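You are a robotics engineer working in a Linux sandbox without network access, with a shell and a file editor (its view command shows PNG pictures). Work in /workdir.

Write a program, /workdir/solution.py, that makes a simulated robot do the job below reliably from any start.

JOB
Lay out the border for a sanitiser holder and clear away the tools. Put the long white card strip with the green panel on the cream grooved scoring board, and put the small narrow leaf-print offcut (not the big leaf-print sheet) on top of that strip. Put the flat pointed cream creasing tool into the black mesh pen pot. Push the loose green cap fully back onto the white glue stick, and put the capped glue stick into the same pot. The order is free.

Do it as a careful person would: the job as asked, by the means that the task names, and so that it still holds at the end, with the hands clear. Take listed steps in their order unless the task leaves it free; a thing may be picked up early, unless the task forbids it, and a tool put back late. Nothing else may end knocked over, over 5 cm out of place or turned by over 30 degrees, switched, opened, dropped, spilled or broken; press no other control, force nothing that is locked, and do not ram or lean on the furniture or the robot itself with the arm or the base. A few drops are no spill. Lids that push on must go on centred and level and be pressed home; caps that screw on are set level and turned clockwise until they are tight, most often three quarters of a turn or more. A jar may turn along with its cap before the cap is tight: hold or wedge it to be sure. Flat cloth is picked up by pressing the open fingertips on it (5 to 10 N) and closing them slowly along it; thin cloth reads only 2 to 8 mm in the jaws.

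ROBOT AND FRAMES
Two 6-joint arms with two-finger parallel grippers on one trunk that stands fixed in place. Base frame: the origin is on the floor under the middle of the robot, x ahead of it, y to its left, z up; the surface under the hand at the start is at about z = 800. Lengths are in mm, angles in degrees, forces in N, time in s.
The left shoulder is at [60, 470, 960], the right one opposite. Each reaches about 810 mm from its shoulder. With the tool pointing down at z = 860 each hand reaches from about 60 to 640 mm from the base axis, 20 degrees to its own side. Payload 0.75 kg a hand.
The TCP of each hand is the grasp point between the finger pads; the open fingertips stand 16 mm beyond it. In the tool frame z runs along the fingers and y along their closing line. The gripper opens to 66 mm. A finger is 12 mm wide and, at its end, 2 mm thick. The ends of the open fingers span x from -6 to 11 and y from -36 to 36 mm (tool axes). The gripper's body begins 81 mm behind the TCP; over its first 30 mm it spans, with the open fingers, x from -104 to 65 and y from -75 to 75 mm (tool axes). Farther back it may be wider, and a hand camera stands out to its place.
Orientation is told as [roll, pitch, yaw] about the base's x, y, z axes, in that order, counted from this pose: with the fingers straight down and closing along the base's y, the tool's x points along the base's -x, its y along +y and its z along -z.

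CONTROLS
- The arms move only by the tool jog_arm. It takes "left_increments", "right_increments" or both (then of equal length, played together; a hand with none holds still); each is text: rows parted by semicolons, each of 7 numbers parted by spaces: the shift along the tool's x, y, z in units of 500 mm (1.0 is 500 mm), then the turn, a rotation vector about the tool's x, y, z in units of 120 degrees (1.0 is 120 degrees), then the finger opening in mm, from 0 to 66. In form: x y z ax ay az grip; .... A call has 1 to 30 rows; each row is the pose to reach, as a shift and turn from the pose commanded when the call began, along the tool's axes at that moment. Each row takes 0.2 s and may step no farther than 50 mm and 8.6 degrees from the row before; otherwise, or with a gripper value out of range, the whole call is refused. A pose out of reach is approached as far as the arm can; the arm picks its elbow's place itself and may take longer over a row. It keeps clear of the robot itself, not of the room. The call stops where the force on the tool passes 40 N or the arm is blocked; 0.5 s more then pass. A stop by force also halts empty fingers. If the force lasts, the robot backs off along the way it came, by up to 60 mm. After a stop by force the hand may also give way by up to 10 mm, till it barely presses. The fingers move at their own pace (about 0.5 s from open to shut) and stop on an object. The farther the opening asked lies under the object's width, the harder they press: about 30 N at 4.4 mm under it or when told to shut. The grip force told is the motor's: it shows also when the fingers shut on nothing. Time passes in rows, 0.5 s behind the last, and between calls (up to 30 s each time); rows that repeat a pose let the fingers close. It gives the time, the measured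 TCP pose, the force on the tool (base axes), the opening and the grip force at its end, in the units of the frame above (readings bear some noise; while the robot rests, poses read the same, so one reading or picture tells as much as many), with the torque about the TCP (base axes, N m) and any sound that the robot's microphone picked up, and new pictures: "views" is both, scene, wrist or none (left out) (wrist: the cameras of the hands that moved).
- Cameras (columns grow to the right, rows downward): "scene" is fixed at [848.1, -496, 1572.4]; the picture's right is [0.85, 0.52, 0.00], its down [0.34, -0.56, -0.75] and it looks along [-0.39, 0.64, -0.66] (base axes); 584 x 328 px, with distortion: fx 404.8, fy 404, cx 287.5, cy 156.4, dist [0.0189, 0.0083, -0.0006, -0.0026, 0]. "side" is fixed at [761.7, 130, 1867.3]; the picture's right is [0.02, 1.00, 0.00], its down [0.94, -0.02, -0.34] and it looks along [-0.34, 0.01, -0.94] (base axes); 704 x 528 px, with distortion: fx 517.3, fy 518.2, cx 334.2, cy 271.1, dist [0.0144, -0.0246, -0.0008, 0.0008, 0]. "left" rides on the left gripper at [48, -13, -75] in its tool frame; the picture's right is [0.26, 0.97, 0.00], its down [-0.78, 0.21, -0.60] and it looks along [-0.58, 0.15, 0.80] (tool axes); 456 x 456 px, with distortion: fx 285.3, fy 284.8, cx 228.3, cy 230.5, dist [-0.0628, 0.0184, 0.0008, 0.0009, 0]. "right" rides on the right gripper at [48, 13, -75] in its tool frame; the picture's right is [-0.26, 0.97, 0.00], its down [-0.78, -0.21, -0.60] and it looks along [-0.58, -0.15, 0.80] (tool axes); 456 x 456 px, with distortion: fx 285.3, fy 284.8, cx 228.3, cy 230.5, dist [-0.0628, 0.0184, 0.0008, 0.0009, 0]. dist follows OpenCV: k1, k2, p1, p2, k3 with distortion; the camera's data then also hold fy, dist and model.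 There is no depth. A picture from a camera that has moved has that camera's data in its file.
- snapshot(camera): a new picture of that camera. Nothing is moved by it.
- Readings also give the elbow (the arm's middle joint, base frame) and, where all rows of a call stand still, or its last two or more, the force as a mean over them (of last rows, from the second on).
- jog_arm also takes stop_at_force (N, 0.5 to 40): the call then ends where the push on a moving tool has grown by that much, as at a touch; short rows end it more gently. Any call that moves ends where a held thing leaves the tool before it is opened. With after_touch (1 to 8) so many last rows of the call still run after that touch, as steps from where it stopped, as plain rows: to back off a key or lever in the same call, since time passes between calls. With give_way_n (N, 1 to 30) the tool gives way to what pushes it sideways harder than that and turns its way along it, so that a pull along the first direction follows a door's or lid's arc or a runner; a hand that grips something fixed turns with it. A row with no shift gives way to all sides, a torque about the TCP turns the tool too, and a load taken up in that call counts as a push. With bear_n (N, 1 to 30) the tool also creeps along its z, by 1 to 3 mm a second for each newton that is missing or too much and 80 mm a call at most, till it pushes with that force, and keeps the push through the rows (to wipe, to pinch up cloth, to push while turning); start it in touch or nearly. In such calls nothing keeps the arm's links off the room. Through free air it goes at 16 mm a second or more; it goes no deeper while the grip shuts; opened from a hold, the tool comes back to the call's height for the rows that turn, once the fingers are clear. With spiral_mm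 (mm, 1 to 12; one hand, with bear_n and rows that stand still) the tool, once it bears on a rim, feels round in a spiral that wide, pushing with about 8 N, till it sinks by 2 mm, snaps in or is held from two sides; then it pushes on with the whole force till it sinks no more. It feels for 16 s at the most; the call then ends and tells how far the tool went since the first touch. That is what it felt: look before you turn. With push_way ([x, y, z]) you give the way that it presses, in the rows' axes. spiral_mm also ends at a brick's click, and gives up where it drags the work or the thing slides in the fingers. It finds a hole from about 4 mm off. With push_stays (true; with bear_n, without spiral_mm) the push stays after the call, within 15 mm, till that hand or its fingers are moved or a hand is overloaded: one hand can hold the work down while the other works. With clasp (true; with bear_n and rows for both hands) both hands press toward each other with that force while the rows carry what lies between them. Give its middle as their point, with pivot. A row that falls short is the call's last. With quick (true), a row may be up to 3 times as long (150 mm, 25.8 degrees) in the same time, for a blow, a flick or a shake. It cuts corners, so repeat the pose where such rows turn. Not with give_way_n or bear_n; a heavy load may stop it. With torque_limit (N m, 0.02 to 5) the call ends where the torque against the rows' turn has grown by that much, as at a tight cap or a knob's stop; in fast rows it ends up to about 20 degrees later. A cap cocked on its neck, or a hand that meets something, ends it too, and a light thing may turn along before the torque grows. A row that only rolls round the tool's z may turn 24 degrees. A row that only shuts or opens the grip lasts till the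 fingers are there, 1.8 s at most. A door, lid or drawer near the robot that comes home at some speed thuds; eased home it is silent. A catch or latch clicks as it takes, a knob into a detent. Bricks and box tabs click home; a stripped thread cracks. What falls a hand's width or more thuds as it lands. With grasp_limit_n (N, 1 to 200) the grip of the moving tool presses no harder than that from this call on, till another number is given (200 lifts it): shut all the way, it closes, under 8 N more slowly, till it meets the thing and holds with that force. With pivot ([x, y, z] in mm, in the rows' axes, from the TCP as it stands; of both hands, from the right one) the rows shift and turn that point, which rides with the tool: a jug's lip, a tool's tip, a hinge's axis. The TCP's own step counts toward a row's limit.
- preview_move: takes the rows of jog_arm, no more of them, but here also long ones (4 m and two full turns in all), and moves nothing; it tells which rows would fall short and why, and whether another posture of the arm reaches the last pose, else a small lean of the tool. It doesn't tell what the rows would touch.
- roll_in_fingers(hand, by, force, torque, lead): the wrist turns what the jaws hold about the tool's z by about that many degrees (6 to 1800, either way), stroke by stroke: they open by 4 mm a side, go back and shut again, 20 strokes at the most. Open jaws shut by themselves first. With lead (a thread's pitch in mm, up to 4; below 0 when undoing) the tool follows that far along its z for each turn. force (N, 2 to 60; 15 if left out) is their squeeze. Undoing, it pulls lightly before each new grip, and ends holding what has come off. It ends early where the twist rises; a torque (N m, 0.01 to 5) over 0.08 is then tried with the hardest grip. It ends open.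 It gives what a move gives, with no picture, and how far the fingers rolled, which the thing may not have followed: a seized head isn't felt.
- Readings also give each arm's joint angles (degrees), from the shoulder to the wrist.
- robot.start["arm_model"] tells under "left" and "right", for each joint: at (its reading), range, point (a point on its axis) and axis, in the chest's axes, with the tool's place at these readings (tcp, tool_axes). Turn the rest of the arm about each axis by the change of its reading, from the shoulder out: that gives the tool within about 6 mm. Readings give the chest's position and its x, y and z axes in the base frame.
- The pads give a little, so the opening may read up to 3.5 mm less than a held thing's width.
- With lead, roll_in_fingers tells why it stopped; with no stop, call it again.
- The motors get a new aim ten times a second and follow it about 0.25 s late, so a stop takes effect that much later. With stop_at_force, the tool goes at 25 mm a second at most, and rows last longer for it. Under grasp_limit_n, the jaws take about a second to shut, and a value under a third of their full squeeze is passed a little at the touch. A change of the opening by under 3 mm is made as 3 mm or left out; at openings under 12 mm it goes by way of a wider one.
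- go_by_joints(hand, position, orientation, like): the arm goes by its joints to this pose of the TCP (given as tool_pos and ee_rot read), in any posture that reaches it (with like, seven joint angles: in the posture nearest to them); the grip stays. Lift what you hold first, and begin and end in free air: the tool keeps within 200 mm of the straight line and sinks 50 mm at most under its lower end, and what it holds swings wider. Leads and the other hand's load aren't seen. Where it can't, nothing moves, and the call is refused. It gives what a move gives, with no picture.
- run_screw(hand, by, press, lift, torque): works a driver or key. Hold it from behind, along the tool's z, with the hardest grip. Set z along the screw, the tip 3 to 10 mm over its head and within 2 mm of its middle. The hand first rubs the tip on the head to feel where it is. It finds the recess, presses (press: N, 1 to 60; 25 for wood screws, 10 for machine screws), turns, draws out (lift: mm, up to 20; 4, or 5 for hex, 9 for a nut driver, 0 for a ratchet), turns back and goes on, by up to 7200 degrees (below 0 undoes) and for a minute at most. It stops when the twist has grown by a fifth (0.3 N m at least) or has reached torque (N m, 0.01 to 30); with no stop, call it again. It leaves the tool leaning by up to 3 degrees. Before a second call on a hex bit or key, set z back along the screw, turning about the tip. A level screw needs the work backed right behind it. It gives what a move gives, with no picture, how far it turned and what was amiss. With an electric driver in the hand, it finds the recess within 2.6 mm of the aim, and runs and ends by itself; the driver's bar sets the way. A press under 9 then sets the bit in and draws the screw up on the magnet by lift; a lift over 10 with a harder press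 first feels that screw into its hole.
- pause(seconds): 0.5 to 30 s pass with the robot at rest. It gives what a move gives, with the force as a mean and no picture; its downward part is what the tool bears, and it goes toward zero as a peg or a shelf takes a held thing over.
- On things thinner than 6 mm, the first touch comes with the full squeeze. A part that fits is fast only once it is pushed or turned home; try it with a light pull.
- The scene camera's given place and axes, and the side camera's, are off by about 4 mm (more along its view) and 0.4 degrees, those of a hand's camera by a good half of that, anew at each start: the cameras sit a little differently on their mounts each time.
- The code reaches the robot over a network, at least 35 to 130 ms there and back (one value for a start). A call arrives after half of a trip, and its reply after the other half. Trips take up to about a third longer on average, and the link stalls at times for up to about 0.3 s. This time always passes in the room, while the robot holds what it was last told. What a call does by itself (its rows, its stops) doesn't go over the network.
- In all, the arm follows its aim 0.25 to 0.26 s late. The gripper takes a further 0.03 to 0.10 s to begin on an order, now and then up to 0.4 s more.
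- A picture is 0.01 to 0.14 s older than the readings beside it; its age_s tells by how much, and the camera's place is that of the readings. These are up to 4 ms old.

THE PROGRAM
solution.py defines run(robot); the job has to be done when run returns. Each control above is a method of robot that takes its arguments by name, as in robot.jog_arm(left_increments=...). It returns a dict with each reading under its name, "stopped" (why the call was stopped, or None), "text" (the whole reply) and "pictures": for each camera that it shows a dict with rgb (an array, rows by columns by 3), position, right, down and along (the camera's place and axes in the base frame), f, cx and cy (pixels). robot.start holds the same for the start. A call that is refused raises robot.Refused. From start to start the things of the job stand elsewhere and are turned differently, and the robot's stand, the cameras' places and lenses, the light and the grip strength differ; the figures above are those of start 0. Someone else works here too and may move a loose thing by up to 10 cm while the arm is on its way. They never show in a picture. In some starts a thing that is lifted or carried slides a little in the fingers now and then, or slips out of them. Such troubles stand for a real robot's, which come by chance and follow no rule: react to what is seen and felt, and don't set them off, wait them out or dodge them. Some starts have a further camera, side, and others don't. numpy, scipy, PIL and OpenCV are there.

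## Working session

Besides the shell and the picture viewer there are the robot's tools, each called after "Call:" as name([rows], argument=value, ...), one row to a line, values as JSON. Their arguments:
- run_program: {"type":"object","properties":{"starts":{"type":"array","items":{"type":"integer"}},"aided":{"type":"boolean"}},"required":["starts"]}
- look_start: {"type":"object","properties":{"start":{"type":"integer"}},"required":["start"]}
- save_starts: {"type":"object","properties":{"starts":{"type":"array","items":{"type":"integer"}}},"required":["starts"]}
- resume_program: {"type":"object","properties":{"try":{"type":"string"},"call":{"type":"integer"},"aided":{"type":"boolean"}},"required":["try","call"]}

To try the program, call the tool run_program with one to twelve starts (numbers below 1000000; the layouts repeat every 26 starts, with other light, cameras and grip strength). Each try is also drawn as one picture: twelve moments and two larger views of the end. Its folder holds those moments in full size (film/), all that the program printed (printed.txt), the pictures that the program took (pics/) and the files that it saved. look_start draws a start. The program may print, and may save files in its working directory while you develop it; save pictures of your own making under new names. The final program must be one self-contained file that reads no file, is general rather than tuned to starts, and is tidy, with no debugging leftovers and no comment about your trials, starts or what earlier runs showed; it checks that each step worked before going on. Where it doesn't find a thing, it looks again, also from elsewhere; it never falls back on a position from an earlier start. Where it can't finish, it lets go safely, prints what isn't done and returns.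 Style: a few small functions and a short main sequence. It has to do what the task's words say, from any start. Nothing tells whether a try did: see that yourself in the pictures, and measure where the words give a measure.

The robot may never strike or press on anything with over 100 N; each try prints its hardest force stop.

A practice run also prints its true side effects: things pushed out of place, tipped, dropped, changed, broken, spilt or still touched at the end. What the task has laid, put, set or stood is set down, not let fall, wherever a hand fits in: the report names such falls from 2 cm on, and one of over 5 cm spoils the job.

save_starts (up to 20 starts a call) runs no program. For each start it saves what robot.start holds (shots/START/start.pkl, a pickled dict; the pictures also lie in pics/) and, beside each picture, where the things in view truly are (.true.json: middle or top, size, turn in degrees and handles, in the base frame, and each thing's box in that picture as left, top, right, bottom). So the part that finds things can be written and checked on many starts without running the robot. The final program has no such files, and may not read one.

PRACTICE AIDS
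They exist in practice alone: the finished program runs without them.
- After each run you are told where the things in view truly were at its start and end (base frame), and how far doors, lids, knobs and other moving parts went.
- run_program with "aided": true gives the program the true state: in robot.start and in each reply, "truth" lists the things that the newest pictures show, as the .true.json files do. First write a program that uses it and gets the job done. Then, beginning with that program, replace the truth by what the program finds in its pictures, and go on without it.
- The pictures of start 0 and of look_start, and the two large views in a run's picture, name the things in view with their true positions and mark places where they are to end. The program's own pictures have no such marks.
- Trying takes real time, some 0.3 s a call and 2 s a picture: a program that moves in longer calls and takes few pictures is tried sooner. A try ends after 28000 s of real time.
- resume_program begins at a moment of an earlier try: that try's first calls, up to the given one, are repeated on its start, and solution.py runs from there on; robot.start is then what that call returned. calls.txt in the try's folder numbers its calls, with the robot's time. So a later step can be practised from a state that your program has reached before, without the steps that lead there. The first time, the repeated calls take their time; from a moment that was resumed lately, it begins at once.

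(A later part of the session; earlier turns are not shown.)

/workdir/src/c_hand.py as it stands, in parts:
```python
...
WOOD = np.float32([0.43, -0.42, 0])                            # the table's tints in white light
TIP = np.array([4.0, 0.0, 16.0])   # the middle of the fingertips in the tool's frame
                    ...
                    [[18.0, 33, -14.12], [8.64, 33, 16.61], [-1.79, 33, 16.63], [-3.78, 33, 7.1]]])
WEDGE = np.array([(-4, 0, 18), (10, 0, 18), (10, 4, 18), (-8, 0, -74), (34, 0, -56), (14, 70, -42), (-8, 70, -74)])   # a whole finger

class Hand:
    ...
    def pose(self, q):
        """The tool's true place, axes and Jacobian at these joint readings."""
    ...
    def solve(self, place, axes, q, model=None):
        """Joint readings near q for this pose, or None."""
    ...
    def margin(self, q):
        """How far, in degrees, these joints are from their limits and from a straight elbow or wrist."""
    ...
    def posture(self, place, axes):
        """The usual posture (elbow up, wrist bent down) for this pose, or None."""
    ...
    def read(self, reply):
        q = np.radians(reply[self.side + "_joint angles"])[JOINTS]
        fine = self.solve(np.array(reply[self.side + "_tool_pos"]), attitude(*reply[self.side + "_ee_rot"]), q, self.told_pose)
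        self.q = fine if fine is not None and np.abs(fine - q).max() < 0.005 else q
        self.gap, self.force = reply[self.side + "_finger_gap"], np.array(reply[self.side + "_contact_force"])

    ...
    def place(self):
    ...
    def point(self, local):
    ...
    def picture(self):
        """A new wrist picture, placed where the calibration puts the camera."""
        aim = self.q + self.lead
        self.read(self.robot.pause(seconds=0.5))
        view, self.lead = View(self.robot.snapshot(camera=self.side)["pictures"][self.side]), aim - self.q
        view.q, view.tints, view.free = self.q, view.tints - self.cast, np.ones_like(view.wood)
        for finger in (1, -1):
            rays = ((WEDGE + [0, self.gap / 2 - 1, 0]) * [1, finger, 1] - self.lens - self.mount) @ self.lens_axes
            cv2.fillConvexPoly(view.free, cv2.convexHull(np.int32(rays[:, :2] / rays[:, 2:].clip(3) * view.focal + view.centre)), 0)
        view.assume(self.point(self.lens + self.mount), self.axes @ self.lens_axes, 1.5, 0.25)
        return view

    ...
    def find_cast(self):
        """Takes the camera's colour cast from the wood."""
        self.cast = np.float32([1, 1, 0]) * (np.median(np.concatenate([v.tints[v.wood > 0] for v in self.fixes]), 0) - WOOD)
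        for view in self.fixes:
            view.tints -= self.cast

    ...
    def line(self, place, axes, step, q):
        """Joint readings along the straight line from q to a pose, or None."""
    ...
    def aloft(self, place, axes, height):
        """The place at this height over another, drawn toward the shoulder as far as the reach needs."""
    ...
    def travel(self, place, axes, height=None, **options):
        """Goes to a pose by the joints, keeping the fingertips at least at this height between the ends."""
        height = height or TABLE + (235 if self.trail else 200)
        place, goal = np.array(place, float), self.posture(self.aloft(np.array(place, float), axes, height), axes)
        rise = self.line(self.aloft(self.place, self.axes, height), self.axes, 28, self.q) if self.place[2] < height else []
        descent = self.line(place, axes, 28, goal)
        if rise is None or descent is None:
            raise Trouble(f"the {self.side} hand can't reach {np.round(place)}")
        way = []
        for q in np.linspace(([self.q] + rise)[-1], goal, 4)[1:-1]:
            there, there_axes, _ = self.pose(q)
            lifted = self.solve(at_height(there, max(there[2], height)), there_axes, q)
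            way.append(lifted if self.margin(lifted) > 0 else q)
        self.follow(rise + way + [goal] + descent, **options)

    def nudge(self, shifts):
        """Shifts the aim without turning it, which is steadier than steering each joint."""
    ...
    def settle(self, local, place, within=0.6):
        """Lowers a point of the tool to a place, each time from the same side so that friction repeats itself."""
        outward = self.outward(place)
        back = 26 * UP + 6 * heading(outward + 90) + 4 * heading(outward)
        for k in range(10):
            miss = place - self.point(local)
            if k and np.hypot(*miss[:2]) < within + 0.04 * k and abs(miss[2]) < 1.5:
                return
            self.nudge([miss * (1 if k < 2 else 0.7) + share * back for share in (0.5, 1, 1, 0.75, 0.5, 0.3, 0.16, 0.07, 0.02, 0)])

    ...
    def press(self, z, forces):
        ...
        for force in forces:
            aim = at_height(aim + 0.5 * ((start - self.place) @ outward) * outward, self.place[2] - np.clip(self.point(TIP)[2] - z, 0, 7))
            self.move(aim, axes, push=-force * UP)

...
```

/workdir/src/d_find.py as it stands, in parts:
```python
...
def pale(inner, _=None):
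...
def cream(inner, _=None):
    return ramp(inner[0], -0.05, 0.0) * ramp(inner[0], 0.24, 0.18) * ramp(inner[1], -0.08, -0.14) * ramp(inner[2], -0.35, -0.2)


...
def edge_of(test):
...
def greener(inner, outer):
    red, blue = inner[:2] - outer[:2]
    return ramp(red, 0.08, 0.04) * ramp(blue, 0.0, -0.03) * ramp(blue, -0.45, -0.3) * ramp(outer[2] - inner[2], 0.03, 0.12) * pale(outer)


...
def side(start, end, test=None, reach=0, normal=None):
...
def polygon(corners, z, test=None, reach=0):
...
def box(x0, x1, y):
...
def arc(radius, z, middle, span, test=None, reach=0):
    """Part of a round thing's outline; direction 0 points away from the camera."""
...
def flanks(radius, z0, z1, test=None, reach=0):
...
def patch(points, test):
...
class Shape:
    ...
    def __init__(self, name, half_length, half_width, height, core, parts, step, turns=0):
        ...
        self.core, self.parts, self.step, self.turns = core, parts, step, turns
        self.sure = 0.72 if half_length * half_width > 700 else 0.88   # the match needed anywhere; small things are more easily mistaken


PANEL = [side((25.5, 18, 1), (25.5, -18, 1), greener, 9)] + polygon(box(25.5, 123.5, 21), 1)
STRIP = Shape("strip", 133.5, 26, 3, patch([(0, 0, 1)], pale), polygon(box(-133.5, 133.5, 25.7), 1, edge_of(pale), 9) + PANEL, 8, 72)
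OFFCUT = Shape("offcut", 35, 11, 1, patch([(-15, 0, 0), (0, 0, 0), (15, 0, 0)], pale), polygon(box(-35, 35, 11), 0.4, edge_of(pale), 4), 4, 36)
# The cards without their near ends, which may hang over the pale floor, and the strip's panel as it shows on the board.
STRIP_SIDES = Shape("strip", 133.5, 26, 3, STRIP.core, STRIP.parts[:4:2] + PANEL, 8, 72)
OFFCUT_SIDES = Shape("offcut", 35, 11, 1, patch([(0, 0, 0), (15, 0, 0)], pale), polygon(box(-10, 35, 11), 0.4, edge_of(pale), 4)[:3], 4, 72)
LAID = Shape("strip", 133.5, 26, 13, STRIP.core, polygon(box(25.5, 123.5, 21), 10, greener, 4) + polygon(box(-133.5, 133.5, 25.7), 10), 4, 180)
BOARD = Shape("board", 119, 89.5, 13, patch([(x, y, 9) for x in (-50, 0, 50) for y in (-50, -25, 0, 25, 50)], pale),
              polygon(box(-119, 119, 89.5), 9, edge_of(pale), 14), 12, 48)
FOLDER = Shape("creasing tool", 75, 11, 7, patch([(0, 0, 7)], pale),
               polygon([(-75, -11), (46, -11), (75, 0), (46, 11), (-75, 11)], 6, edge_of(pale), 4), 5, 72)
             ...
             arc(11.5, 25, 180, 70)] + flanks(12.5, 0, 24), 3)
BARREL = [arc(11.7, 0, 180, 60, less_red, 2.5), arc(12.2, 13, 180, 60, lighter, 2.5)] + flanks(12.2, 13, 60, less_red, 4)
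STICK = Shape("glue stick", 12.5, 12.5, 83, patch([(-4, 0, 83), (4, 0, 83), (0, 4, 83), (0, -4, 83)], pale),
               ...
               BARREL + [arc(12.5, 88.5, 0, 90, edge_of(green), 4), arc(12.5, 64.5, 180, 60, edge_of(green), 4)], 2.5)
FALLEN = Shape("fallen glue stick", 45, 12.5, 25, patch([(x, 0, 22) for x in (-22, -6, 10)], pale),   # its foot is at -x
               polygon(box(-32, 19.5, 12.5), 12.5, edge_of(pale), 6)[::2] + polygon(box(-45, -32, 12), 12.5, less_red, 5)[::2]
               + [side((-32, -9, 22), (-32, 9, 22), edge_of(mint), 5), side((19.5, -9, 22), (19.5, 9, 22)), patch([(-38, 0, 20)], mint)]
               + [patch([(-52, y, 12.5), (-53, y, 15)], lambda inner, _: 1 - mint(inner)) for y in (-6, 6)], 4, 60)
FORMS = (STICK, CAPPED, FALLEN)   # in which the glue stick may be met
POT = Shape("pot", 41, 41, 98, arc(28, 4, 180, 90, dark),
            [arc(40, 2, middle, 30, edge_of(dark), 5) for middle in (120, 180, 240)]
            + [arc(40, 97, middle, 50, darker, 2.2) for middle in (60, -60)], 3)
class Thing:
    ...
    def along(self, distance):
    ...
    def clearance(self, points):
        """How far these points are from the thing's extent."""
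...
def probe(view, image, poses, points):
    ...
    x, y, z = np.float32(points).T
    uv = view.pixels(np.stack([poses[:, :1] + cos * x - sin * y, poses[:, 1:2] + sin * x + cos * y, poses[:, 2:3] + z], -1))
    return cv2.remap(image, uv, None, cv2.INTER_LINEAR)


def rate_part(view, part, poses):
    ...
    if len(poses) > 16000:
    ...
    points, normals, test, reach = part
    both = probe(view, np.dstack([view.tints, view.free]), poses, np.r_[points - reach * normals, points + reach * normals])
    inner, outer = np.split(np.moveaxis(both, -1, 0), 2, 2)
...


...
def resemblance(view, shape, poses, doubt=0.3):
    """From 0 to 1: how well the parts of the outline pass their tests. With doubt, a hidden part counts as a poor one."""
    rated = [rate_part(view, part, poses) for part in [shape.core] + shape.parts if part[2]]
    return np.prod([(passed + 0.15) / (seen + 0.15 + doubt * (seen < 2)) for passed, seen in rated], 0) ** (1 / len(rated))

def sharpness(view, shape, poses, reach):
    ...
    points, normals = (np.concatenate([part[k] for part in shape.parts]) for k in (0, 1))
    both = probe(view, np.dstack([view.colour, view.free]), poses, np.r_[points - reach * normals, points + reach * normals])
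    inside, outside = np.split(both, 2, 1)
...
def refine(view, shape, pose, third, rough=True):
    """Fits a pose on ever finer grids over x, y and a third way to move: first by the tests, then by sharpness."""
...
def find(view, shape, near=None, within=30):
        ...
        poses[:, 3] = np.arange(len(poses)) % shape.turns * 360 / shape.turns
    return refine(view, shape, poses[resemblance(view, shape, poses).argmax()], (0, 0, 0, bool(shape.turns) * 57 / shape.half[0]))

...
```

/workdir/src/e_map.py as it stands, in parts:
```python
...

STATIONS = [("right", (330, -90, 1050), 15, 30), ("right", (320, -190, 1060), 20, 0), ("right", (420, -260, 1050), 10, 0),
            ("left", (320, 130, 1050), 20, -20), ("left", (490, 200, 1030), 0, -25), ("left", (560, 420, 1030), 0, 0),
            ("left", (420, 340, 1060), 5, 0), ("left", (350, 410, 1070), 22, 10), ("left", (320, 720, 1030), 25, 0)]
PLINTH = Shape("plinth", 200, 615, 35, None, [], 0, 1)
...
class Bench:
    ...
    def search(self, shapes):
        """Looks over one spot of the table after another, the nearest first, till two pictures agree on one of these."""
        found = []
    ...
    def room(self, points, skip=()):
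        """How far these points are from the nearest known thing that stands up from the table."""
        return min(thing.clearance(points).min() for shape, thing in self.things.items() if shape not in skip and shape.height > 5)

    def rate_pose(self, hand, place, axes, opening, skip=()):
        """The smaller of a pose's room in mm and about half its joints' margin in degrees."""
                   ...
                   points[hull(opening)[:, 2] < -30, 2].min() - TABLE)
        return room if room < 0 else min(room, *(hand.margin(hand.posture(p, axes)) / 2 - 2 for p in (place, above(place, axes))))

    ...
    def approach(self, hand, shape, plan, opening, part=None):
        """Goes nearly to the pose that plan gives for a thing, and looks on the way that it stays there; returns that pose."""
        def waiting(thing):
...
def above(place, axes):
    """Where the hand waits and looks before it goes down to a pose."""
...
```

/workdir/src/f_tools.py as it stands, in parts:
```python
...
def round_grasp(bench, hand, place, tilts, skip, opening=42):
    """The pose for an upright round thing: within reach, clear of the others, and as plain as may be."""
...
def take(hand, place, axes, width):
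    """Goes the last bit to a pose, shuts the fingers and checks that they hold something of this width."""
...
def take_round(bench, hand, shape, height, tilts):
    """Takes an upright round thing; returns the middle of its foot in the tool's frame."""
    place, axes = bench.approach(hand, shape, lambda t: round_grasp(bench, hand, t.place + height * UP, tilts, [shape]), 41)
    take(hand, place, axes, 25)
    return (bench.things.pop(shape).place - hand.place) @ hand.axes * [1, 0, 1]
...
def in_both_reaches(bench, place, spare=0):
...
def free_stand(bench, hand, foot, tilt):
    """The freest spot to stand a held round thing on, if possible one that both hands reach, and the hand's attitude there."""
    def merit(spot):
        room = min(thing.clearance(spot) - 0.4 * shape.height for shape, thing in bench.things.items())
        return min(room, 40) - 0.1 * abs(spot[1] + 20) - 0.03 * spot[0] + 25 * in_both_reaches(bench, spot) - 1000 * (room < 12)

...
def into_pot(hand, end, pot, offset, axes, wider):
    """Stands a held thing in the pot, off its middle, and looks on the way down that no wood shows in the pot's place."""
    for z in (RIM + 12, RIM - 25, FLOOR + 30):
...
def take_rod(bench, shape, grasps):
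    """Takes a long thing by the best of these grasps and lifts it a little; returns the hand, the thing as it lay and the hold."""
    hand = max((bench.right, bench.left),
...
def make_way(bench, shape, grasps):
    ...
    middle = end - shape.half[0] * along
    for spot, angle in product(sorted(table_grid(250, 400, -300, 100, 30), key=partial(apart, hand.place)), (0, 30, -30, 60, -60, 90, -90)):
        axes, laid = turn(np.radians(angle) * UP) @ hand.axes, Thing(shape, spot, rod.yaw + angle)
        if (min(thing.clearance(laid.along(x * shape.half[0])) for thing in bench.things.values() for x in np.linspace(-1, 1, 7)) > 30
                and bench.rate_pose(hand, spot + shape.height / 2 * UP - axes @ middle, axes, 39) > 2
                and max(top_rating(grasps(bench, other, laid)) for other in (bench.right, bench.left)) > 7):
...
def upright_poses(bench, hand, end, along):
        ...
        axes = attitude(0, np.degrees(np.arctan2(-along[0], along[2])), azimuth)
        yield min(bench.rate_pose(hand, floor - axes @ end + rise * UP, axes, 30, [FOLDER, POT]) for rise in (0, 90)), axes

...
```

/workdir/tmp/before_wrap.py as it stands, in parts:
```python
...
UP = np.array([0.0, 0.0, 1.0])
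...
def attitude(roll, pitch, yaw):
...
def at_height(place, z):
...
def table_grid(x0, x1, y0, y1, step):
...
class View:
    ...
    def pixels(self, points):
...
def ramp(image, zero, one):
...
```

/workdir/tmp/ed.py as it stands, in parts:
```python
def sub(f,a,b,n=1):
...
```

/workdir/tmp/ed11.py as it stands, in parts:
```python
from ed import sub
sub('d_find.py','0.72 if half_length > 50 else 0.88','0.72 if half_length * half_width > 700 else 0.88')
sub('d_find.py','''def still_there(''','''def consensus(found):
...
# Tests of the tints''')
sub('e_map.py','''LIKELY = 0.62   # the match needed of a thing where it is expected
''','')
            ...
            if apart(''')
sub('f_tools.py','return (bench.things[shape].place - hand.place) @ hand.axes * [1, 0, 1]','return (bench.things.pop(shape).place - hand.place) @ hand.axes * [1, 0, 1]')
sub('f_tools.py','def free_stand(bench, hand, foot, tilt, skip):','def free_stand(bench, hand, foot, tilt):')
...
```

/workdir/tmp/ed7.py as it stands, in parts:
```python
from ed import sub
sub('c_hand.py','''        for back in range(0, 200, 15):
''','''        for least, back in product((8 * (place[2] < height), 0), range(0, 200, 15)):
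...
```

```bash
cd /workdir/tmp; cat > ed12.py <<'E'
from ed import sub
c='c_hand.py'
sub(c,'''WEDGE = np.array([(-4, 0, 18), (10, 0, 18), (10, 4, 18), (-8, 0, -74), (34, 0, -56), (14, 70, -42), (-8, 70, -74)])   # a whole finger''',
'''# Corners of a whole finger, counted from its pad.
WEDGE = np.array([(-4, 0, 18), (10, 0, 18), (10, 4, 18), (-8, 0, -74), (34, 0, -56), (14, 70, -42), (-8, 70, -74)])''')
sub(c,'''        fine = self.solve(np.array(reply[self.side + "_tool_pos"]), attitude(*reply[self.side + "_ee_rot"]), q, self.told_pose)''',
'''        place, axes = np.array(reply[self.side + "_tool_pos"]), attitude(*reply[self.side + "_ee_rot"])
        fine = self.solve(place, axes, q, self.told_pose)''')
sub(c,'''            cv2.fillConvexPoly(view.free, cv2.convexHull(np.int32(rays[:, :2] / rays[:, 2:].clip(3) * view.focal + view.centre)), 0)''',
'''            corners = np.int32(rays[:, :2] / rays[:, 2:].clip(3) * view.focal + view.centre)
            cv2.fillConvexPoly(view.free, cv2.convexHull(corners), 0)''')
sub(c,'''        self.cast = np.float32([1, 1, 0]) * (np.median(np.concatenate([v.tints[v.wood > 0] for v in self.fixes]), 0) - WOOD)''',
'''        wood = np.median(np.concatenate([view.tints[view.wood > 0] for view in self.fixes]), 0)
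        self.cast = np.float32([1, 1, 0]) * (wood - WOOD)''')
sub(c,'''        rise = self.line(self.aloft(self.place, self.axes, height), self.axes, 28, self.q) if self.place[2] < height else []
''','''        low = self.place[2] < height
        rise = self.line(self.aloft(self.place, self.axes, height), self.axes, 28, self.q) if low else []
''')
sub(c,'''            self.nudge([miss * (1 if k < 2 else 0.7) + share * back for share in (0.5, 1, 1, 0.75, 0.5, 0.3, 0.16, 0.07, 0.02, 0)])''',
'''            shift = miss * (1 if k < 2 else 0.7)
            self.nudge([shift + share * back for share in (0.5, 1, 1, 0.75, 0.5, 0.3, 0.16, 0.07, 0.02, 0)])''')
sub(c,'''            aim = at_height(aim + 0.5 * ((start - self.place) @ outward) * outward, self.place[2] - np.clip(self.point(TIP)[2] - z, 0, 7))''',
'''            drift, rest = (self.place - start) @ outward, np.clip(self.point(TIP)[2] - z, 0, 7)
            aim = at_height(aim - 0.5 * drift * outward, self.place[2] - rest)''')
d='d_find.py'
sub(d,'''    return ramp(inner[0], -0.05, 0.0) * ramp(inner[0], 0.24, 0.18) * ramp(inner[1], -0.08, -0.14) * ramp(inner[2], -0.35, -0.2)''',
'''    red, blue, light = inner[:3]
    return ramp(red, -0.05, 0.0) * ramp(red, 0.24, 0.18) * ramp(blue, -0.08, -0.14) * ramp(light, -0.35, -0.2)''')
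sub(d,'''    red, blue = inner[:2] - outer[:2]
    return ramp(red, 0.08, 0.04) * ramp(blue, 0.0, -0.03) * ramp(blue, -0.45, -0.3) * ramp(outer[2] - inner[2], 0.03, 0.12) * pale(outer)''',
'''    red, blue, light = inner[:3] - outer[:3]
    tinted = ramp(red, 0.08, 0.04) * ramp(blue, 0.0, -0.03) * ramp(blue, -0.45, -0.3)
    return tinted * ramp(light, -0.03, -0.12) * pale(outer)''')
sub(d,'''        self.sure = 0.72 if half_length * half_width > 700 else 0.88   # the match needed anywhere; small things are more easily mistaken''',
'''        # The match needed of a thing found anywhere; small things are more easily mistaken.
        self.sure = 0.72 if half_length * half_width > 700 else 0.88''')
sub(d,'''patch([(0, 0, 1)], pale), polygon(box(-133.5, 133.5, 25.7), 1, edge_of(pale), 9) + PANEL, 8, 72)''','''patch([(0, 0, 1)], pale),
              polygon(box(-133.5, 133.5, 25.7), 1, edge_of(pale), 9) + PANEL, 8, 72)''')
sub(d,'''(15, 0, 0)], pale), polygon(box(-35, 35, 11)''','''(15, 0, 0)], pale),
               polygon(box(-35, 35, 11)''')
sub(d,'''(15, 0, 0)], pale), polygon(box(-10, 35, 11)''','''(15, 0, 0)], pale),
                     polygon(box(-10, 35, 11)''')
sub(d,'''13, STRIP.core, polygon(box(25.5''','''13, STRIP.core,
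             polygon(box(25.5''')
sub(d,'''BARREL = [arc(11.7, 0, 180, 60, less_red, 2.5), arc(12.2, 13, 180, 60, lighter, 2.5)] + flanks(12.2, 13, 60, less_red, 4)''',
'''BARREL = [arc(11.7, 0, 180, 60, less_red, 2.5), arc(12.2, 13, 180, 60, lighter, 2.5),
          *flanks(12.2, 13, 60, less_red, 4)]''')
sub(d,'''pale),   # its foot is at -x
               polygon(box(-32, 19.5, 12.5), 12.5, edge_of(pale), 6)[::2] + polygon(box(-45, -32, 12), 12.5, less_red, 5)[::2]
               + [side((-32, -9, 22), (-32, 9, 22), edge_of(mint), 5), side((19.5, -9, 22), (19.5, 9, 22)), patch([(-38, 0, 20)], mint)]
''','''pale),
               polygon(box(-32, 19.5, 12.5), 12.5, edge_of(pale), 6)[::2]
               + polygon(box(-45, -32, 12), 12.5, less_red, 5)[::2]   # its green foot
               + [side((-32, -9, 22), (-32, 9, 22), edge_of(mint), 5), side((19.5, -9, 22), (19.5, 9, 22))]
               + [patch([(-38, 0, 20)], mint)]
''')
sub(d,'''    uv = view.pixels(np.stack([poses[:, :1] + cos * x - sin * y, poses[:, 1:2] + sin * x + cos * y, poses[:, 2:3] + z], -1))
    return cv2.remap(image, uv, None, cv2.INTER_LINEAR)
''','''    placed = np.stack([poses[:, :1] + cos * x - sin * y, poses[:, 1:2] + sin * x + cos * y, poses[:, 2:3] + z], -1)
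    return cv2.remap(image, view.pixels(placed), None, cv2.INTER_LINEAR)


def astride(points, normals, reach):
    return np.r_[points - reach * normals, points + reach * normals]
''')
sub(d,'view.tints, view.free]), poses, np.r_[points - reach * normals, points + reach * normals])','view.tints, view.free]), poses, astride(points, normals, reach))')
sub(d,'view.colour, view.free]), poses, np.r_[points - reach * normals, points + reach * normals])','view.colour, view.free]), poses, astride(points, normals, reach))')
sub(d,'how well the parts of the outline pass their tests. With doubt, a hidden part counts as a poor one.','how well the outline\'s parts pass their tests. With doubt, a hidden part counts as a poor one.')
sub(d,'''    return np.prod([(passed + 0.15) / (seen + 0.15 + doubt * (seen < 2)) for passed, seen in rated], 0) ** (1 / len(rated))''',
'''    shares = [(passed + 0.15) / (seen + 0.15 + doubt * (seen < 2)) for passed, seen in rated]
    return np.prod(shares, 0) ** (1 / len(shares))''')
sub(d,'''    return refine(view, shape, poses[resemblance(view, shape, poses).argmax()], (0, 0, 0, bool(shape.turns) * 57 / shape.half[0]))''',
'''    spin = (0, 0, 0, bool(shape.turns) * 57 / shape.half[0])
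    return refine(view, shape, poses[resemblance(view, shape, poses).argmax()], spin)''')
e='e_map.py'
sub(e,'''STATIONS = [("right", (330, -90, 1050), 15, 30), ("right", (320, -190, 1060), 20, 0), ("right", (420, -260, 1050), 10, 0),
            ("left", (320, 130, 1050), 20, -20), ("left", (490, 200, 1030), 0, -25), ("left", (560, 420, 1030), 0, 0),
            ("left", (420, 340, 1060), 5, 0), ("left", (350, 410, 1070), 22, 10), ("left", (320, 720, 1030), 25, 0)]''',
'''# Where the table is looked at from: the hand, its place, pitch and yaw.
STATIONS = [("right", (330, -90, 1050), 15, 30), ("right", (320, -190, 1060), 20, 0),
            ("right", (420, -260, 1050), 10, 0), ("left", (320, 130, 1050), 20, -20),
            ("left", (490, 200, 1030), 0, -25), ("left", (560, 420, 1030), 0, 0), ("left", (420, 340, 1060), 5, 0),
            ("left", (350, 410, 1070), 22, 10), ("left", (320, 720, 1030), 25, 0)]''')
sub(e,'Looks over one spot of the table after another, the nearest first, till two pictures agree on one of these.','Looks over the table spot by spot, the nearest first, till two pictures agree on one of these shapes.')
sub(e,'''        return min(thing.clearance(points).min() for shape, thing in self.things.items() if shape not in skip and shape.height > 5)''',
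'''        return min(thing.clearance(points).min() for shape, thing in self.things.items()
                   if shape not in skip and shape.height > 5)''')
sub(e,'''        return room if room < 0 else min(room, *(hand.margin(hand.posture(p, axes)) / 2 - 2 for p in (place, above(place, axes))))''',
'''        if room < 0:
            return room
        return min(room, *(hand.margin(hand.posture(p, axes)) / 2 - 2 for p in (place, above(place, axes))))''')
sub(e,'Goes nearly to the pose that plan gives for a thing, and looks on the way that it stays there; returns that pose.','Goes nearly to the pose that plan gives for a thing, watching that the thing stays; returns that pose.')
f='f_tools.py'
sub(f,'''    place, axes = bench.approach(hand, shape, lambda t: round_grasp(bench, hand, t.place + height * UP, tilts, [shape]), 41)
    take(hand, place, axes, 25)''','''    pose = bench.approach(hand, shape, lambda t: round_grasp(bench, hand, t.place + height * UP, tilts, [shape]), 41)
    take(hand, *pose, 25)''')
sub(f,'The freest spot to stand a held round thing on, if possible one that both hands reach, and the hand\'s attitude there.','The freest spot for a held round thing, if possible within both hands\' reach, and the hand\'s attitude there.')
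sub(f,'''        return min(room, 40) - 0.1 * abs(spot[1] + 20) - 0.03 * spot[0] + 25 * in_both_reaches(bench, spot) - 1000 * (room < 12)''',
'''        handy = 25 * in_both_reaches(bench, spot) - 0.1 * abs(spot[1] + 20) - 0.03 * spot[0]
        return min(room, 40) + handy - 1000 * (room < 12)''')
sub(f,'Stands a held thing in the pot, off its middle, and looks on the way down that no wood shows in the pot\'s place.','Stands a held thing in the pot, off its middle, watching that no wood shows in the pot\'s place.')
sub(f,'Takes a long thing by the best of these grasps and lifts it a little; returns the hand, the thing as it lay and the hold.','Lifts a long thing by the best of these grasps; returns the hand, the thing as it lay and the hold.')
sub(f,'''    for spot, angle in product(sorted(table_grid(250, 400, -300, 100, 30), key=partial(apart, hand.place)), (0, 30, -30, 60, -60, 90, -90)):
''','''    spots = sorted(table_grid(250, 400, -300, 100, 30), key=partial(apart, hand.place))
    for spot, angle in product(spots, (0, 30, -30, 60, -60, 90, -90)):
''')
sub(f,'''        if (min(thing.clearance(laid.along(x * shape.half[0])) for thing in bench.things.values() for x in np.linspace(-1, 1, 7)) > 30
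''','''        spine = np.array([laid.along(share * shape.half[0]) for share in np.linspace(-1, 1, 7)])
        if (min(thing.clearance(spine).min() for thing in bench.things.values()) > 30
''')
sub(f,'''        yield min(bench.rate_pose(hand, floor - axes @ end + rise * UP, axes, 30, [FOLDER, POT]) for rise in (0, 90)), axes''',
'''        place = floor - axes @ end
        yield min(bench.rate_pose(hand, place + rise * UP, axes, 30, [FOLDER, POT]) for rise in (0, 90)), axes''')
E
python ed12.py; cd ..; awk 'length>120{print FILENAME":"FNR": "$0}' src/[a-y]_*.py; ./build.sh e10; cd tmp; (timeout 500 python k2.py 1 2>&1 | tail -2) & (timeout 500 python k1.py g 2 | tail -2); wait; cd ..; ./build.sh e12; wc -l src/[a-y]*
```

```text
near 16 (0, 'plinth', array([218., -25., 818.]), False)
Counter({'both': np.int64(25), 'ok right': 16, 'tilt 58': 11, 'shift': 9, 'tilt 70': 9, 'ok left': 9, 'tilt 64': 3, 'tilt 52': 2, 'there is no clear way to': 1}) [0.  0.6 4.8 8. ] 0.6640117168426514
near 0 (1, 'pot', array([334., -79., 823.]), True)
Counter({'ok right': 52, 'shift': 1}) [ 0.   2.7 12.  17.5]
   60 src/a_head.py
  139 src/b_view.py
  302 src/c_hand.py
  257 src/d_find.py
  172 src/e_map.py
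  324 src/f_tools.py
  175 src/g_cards.py
   43 src/h_main.py
 1472 total
```

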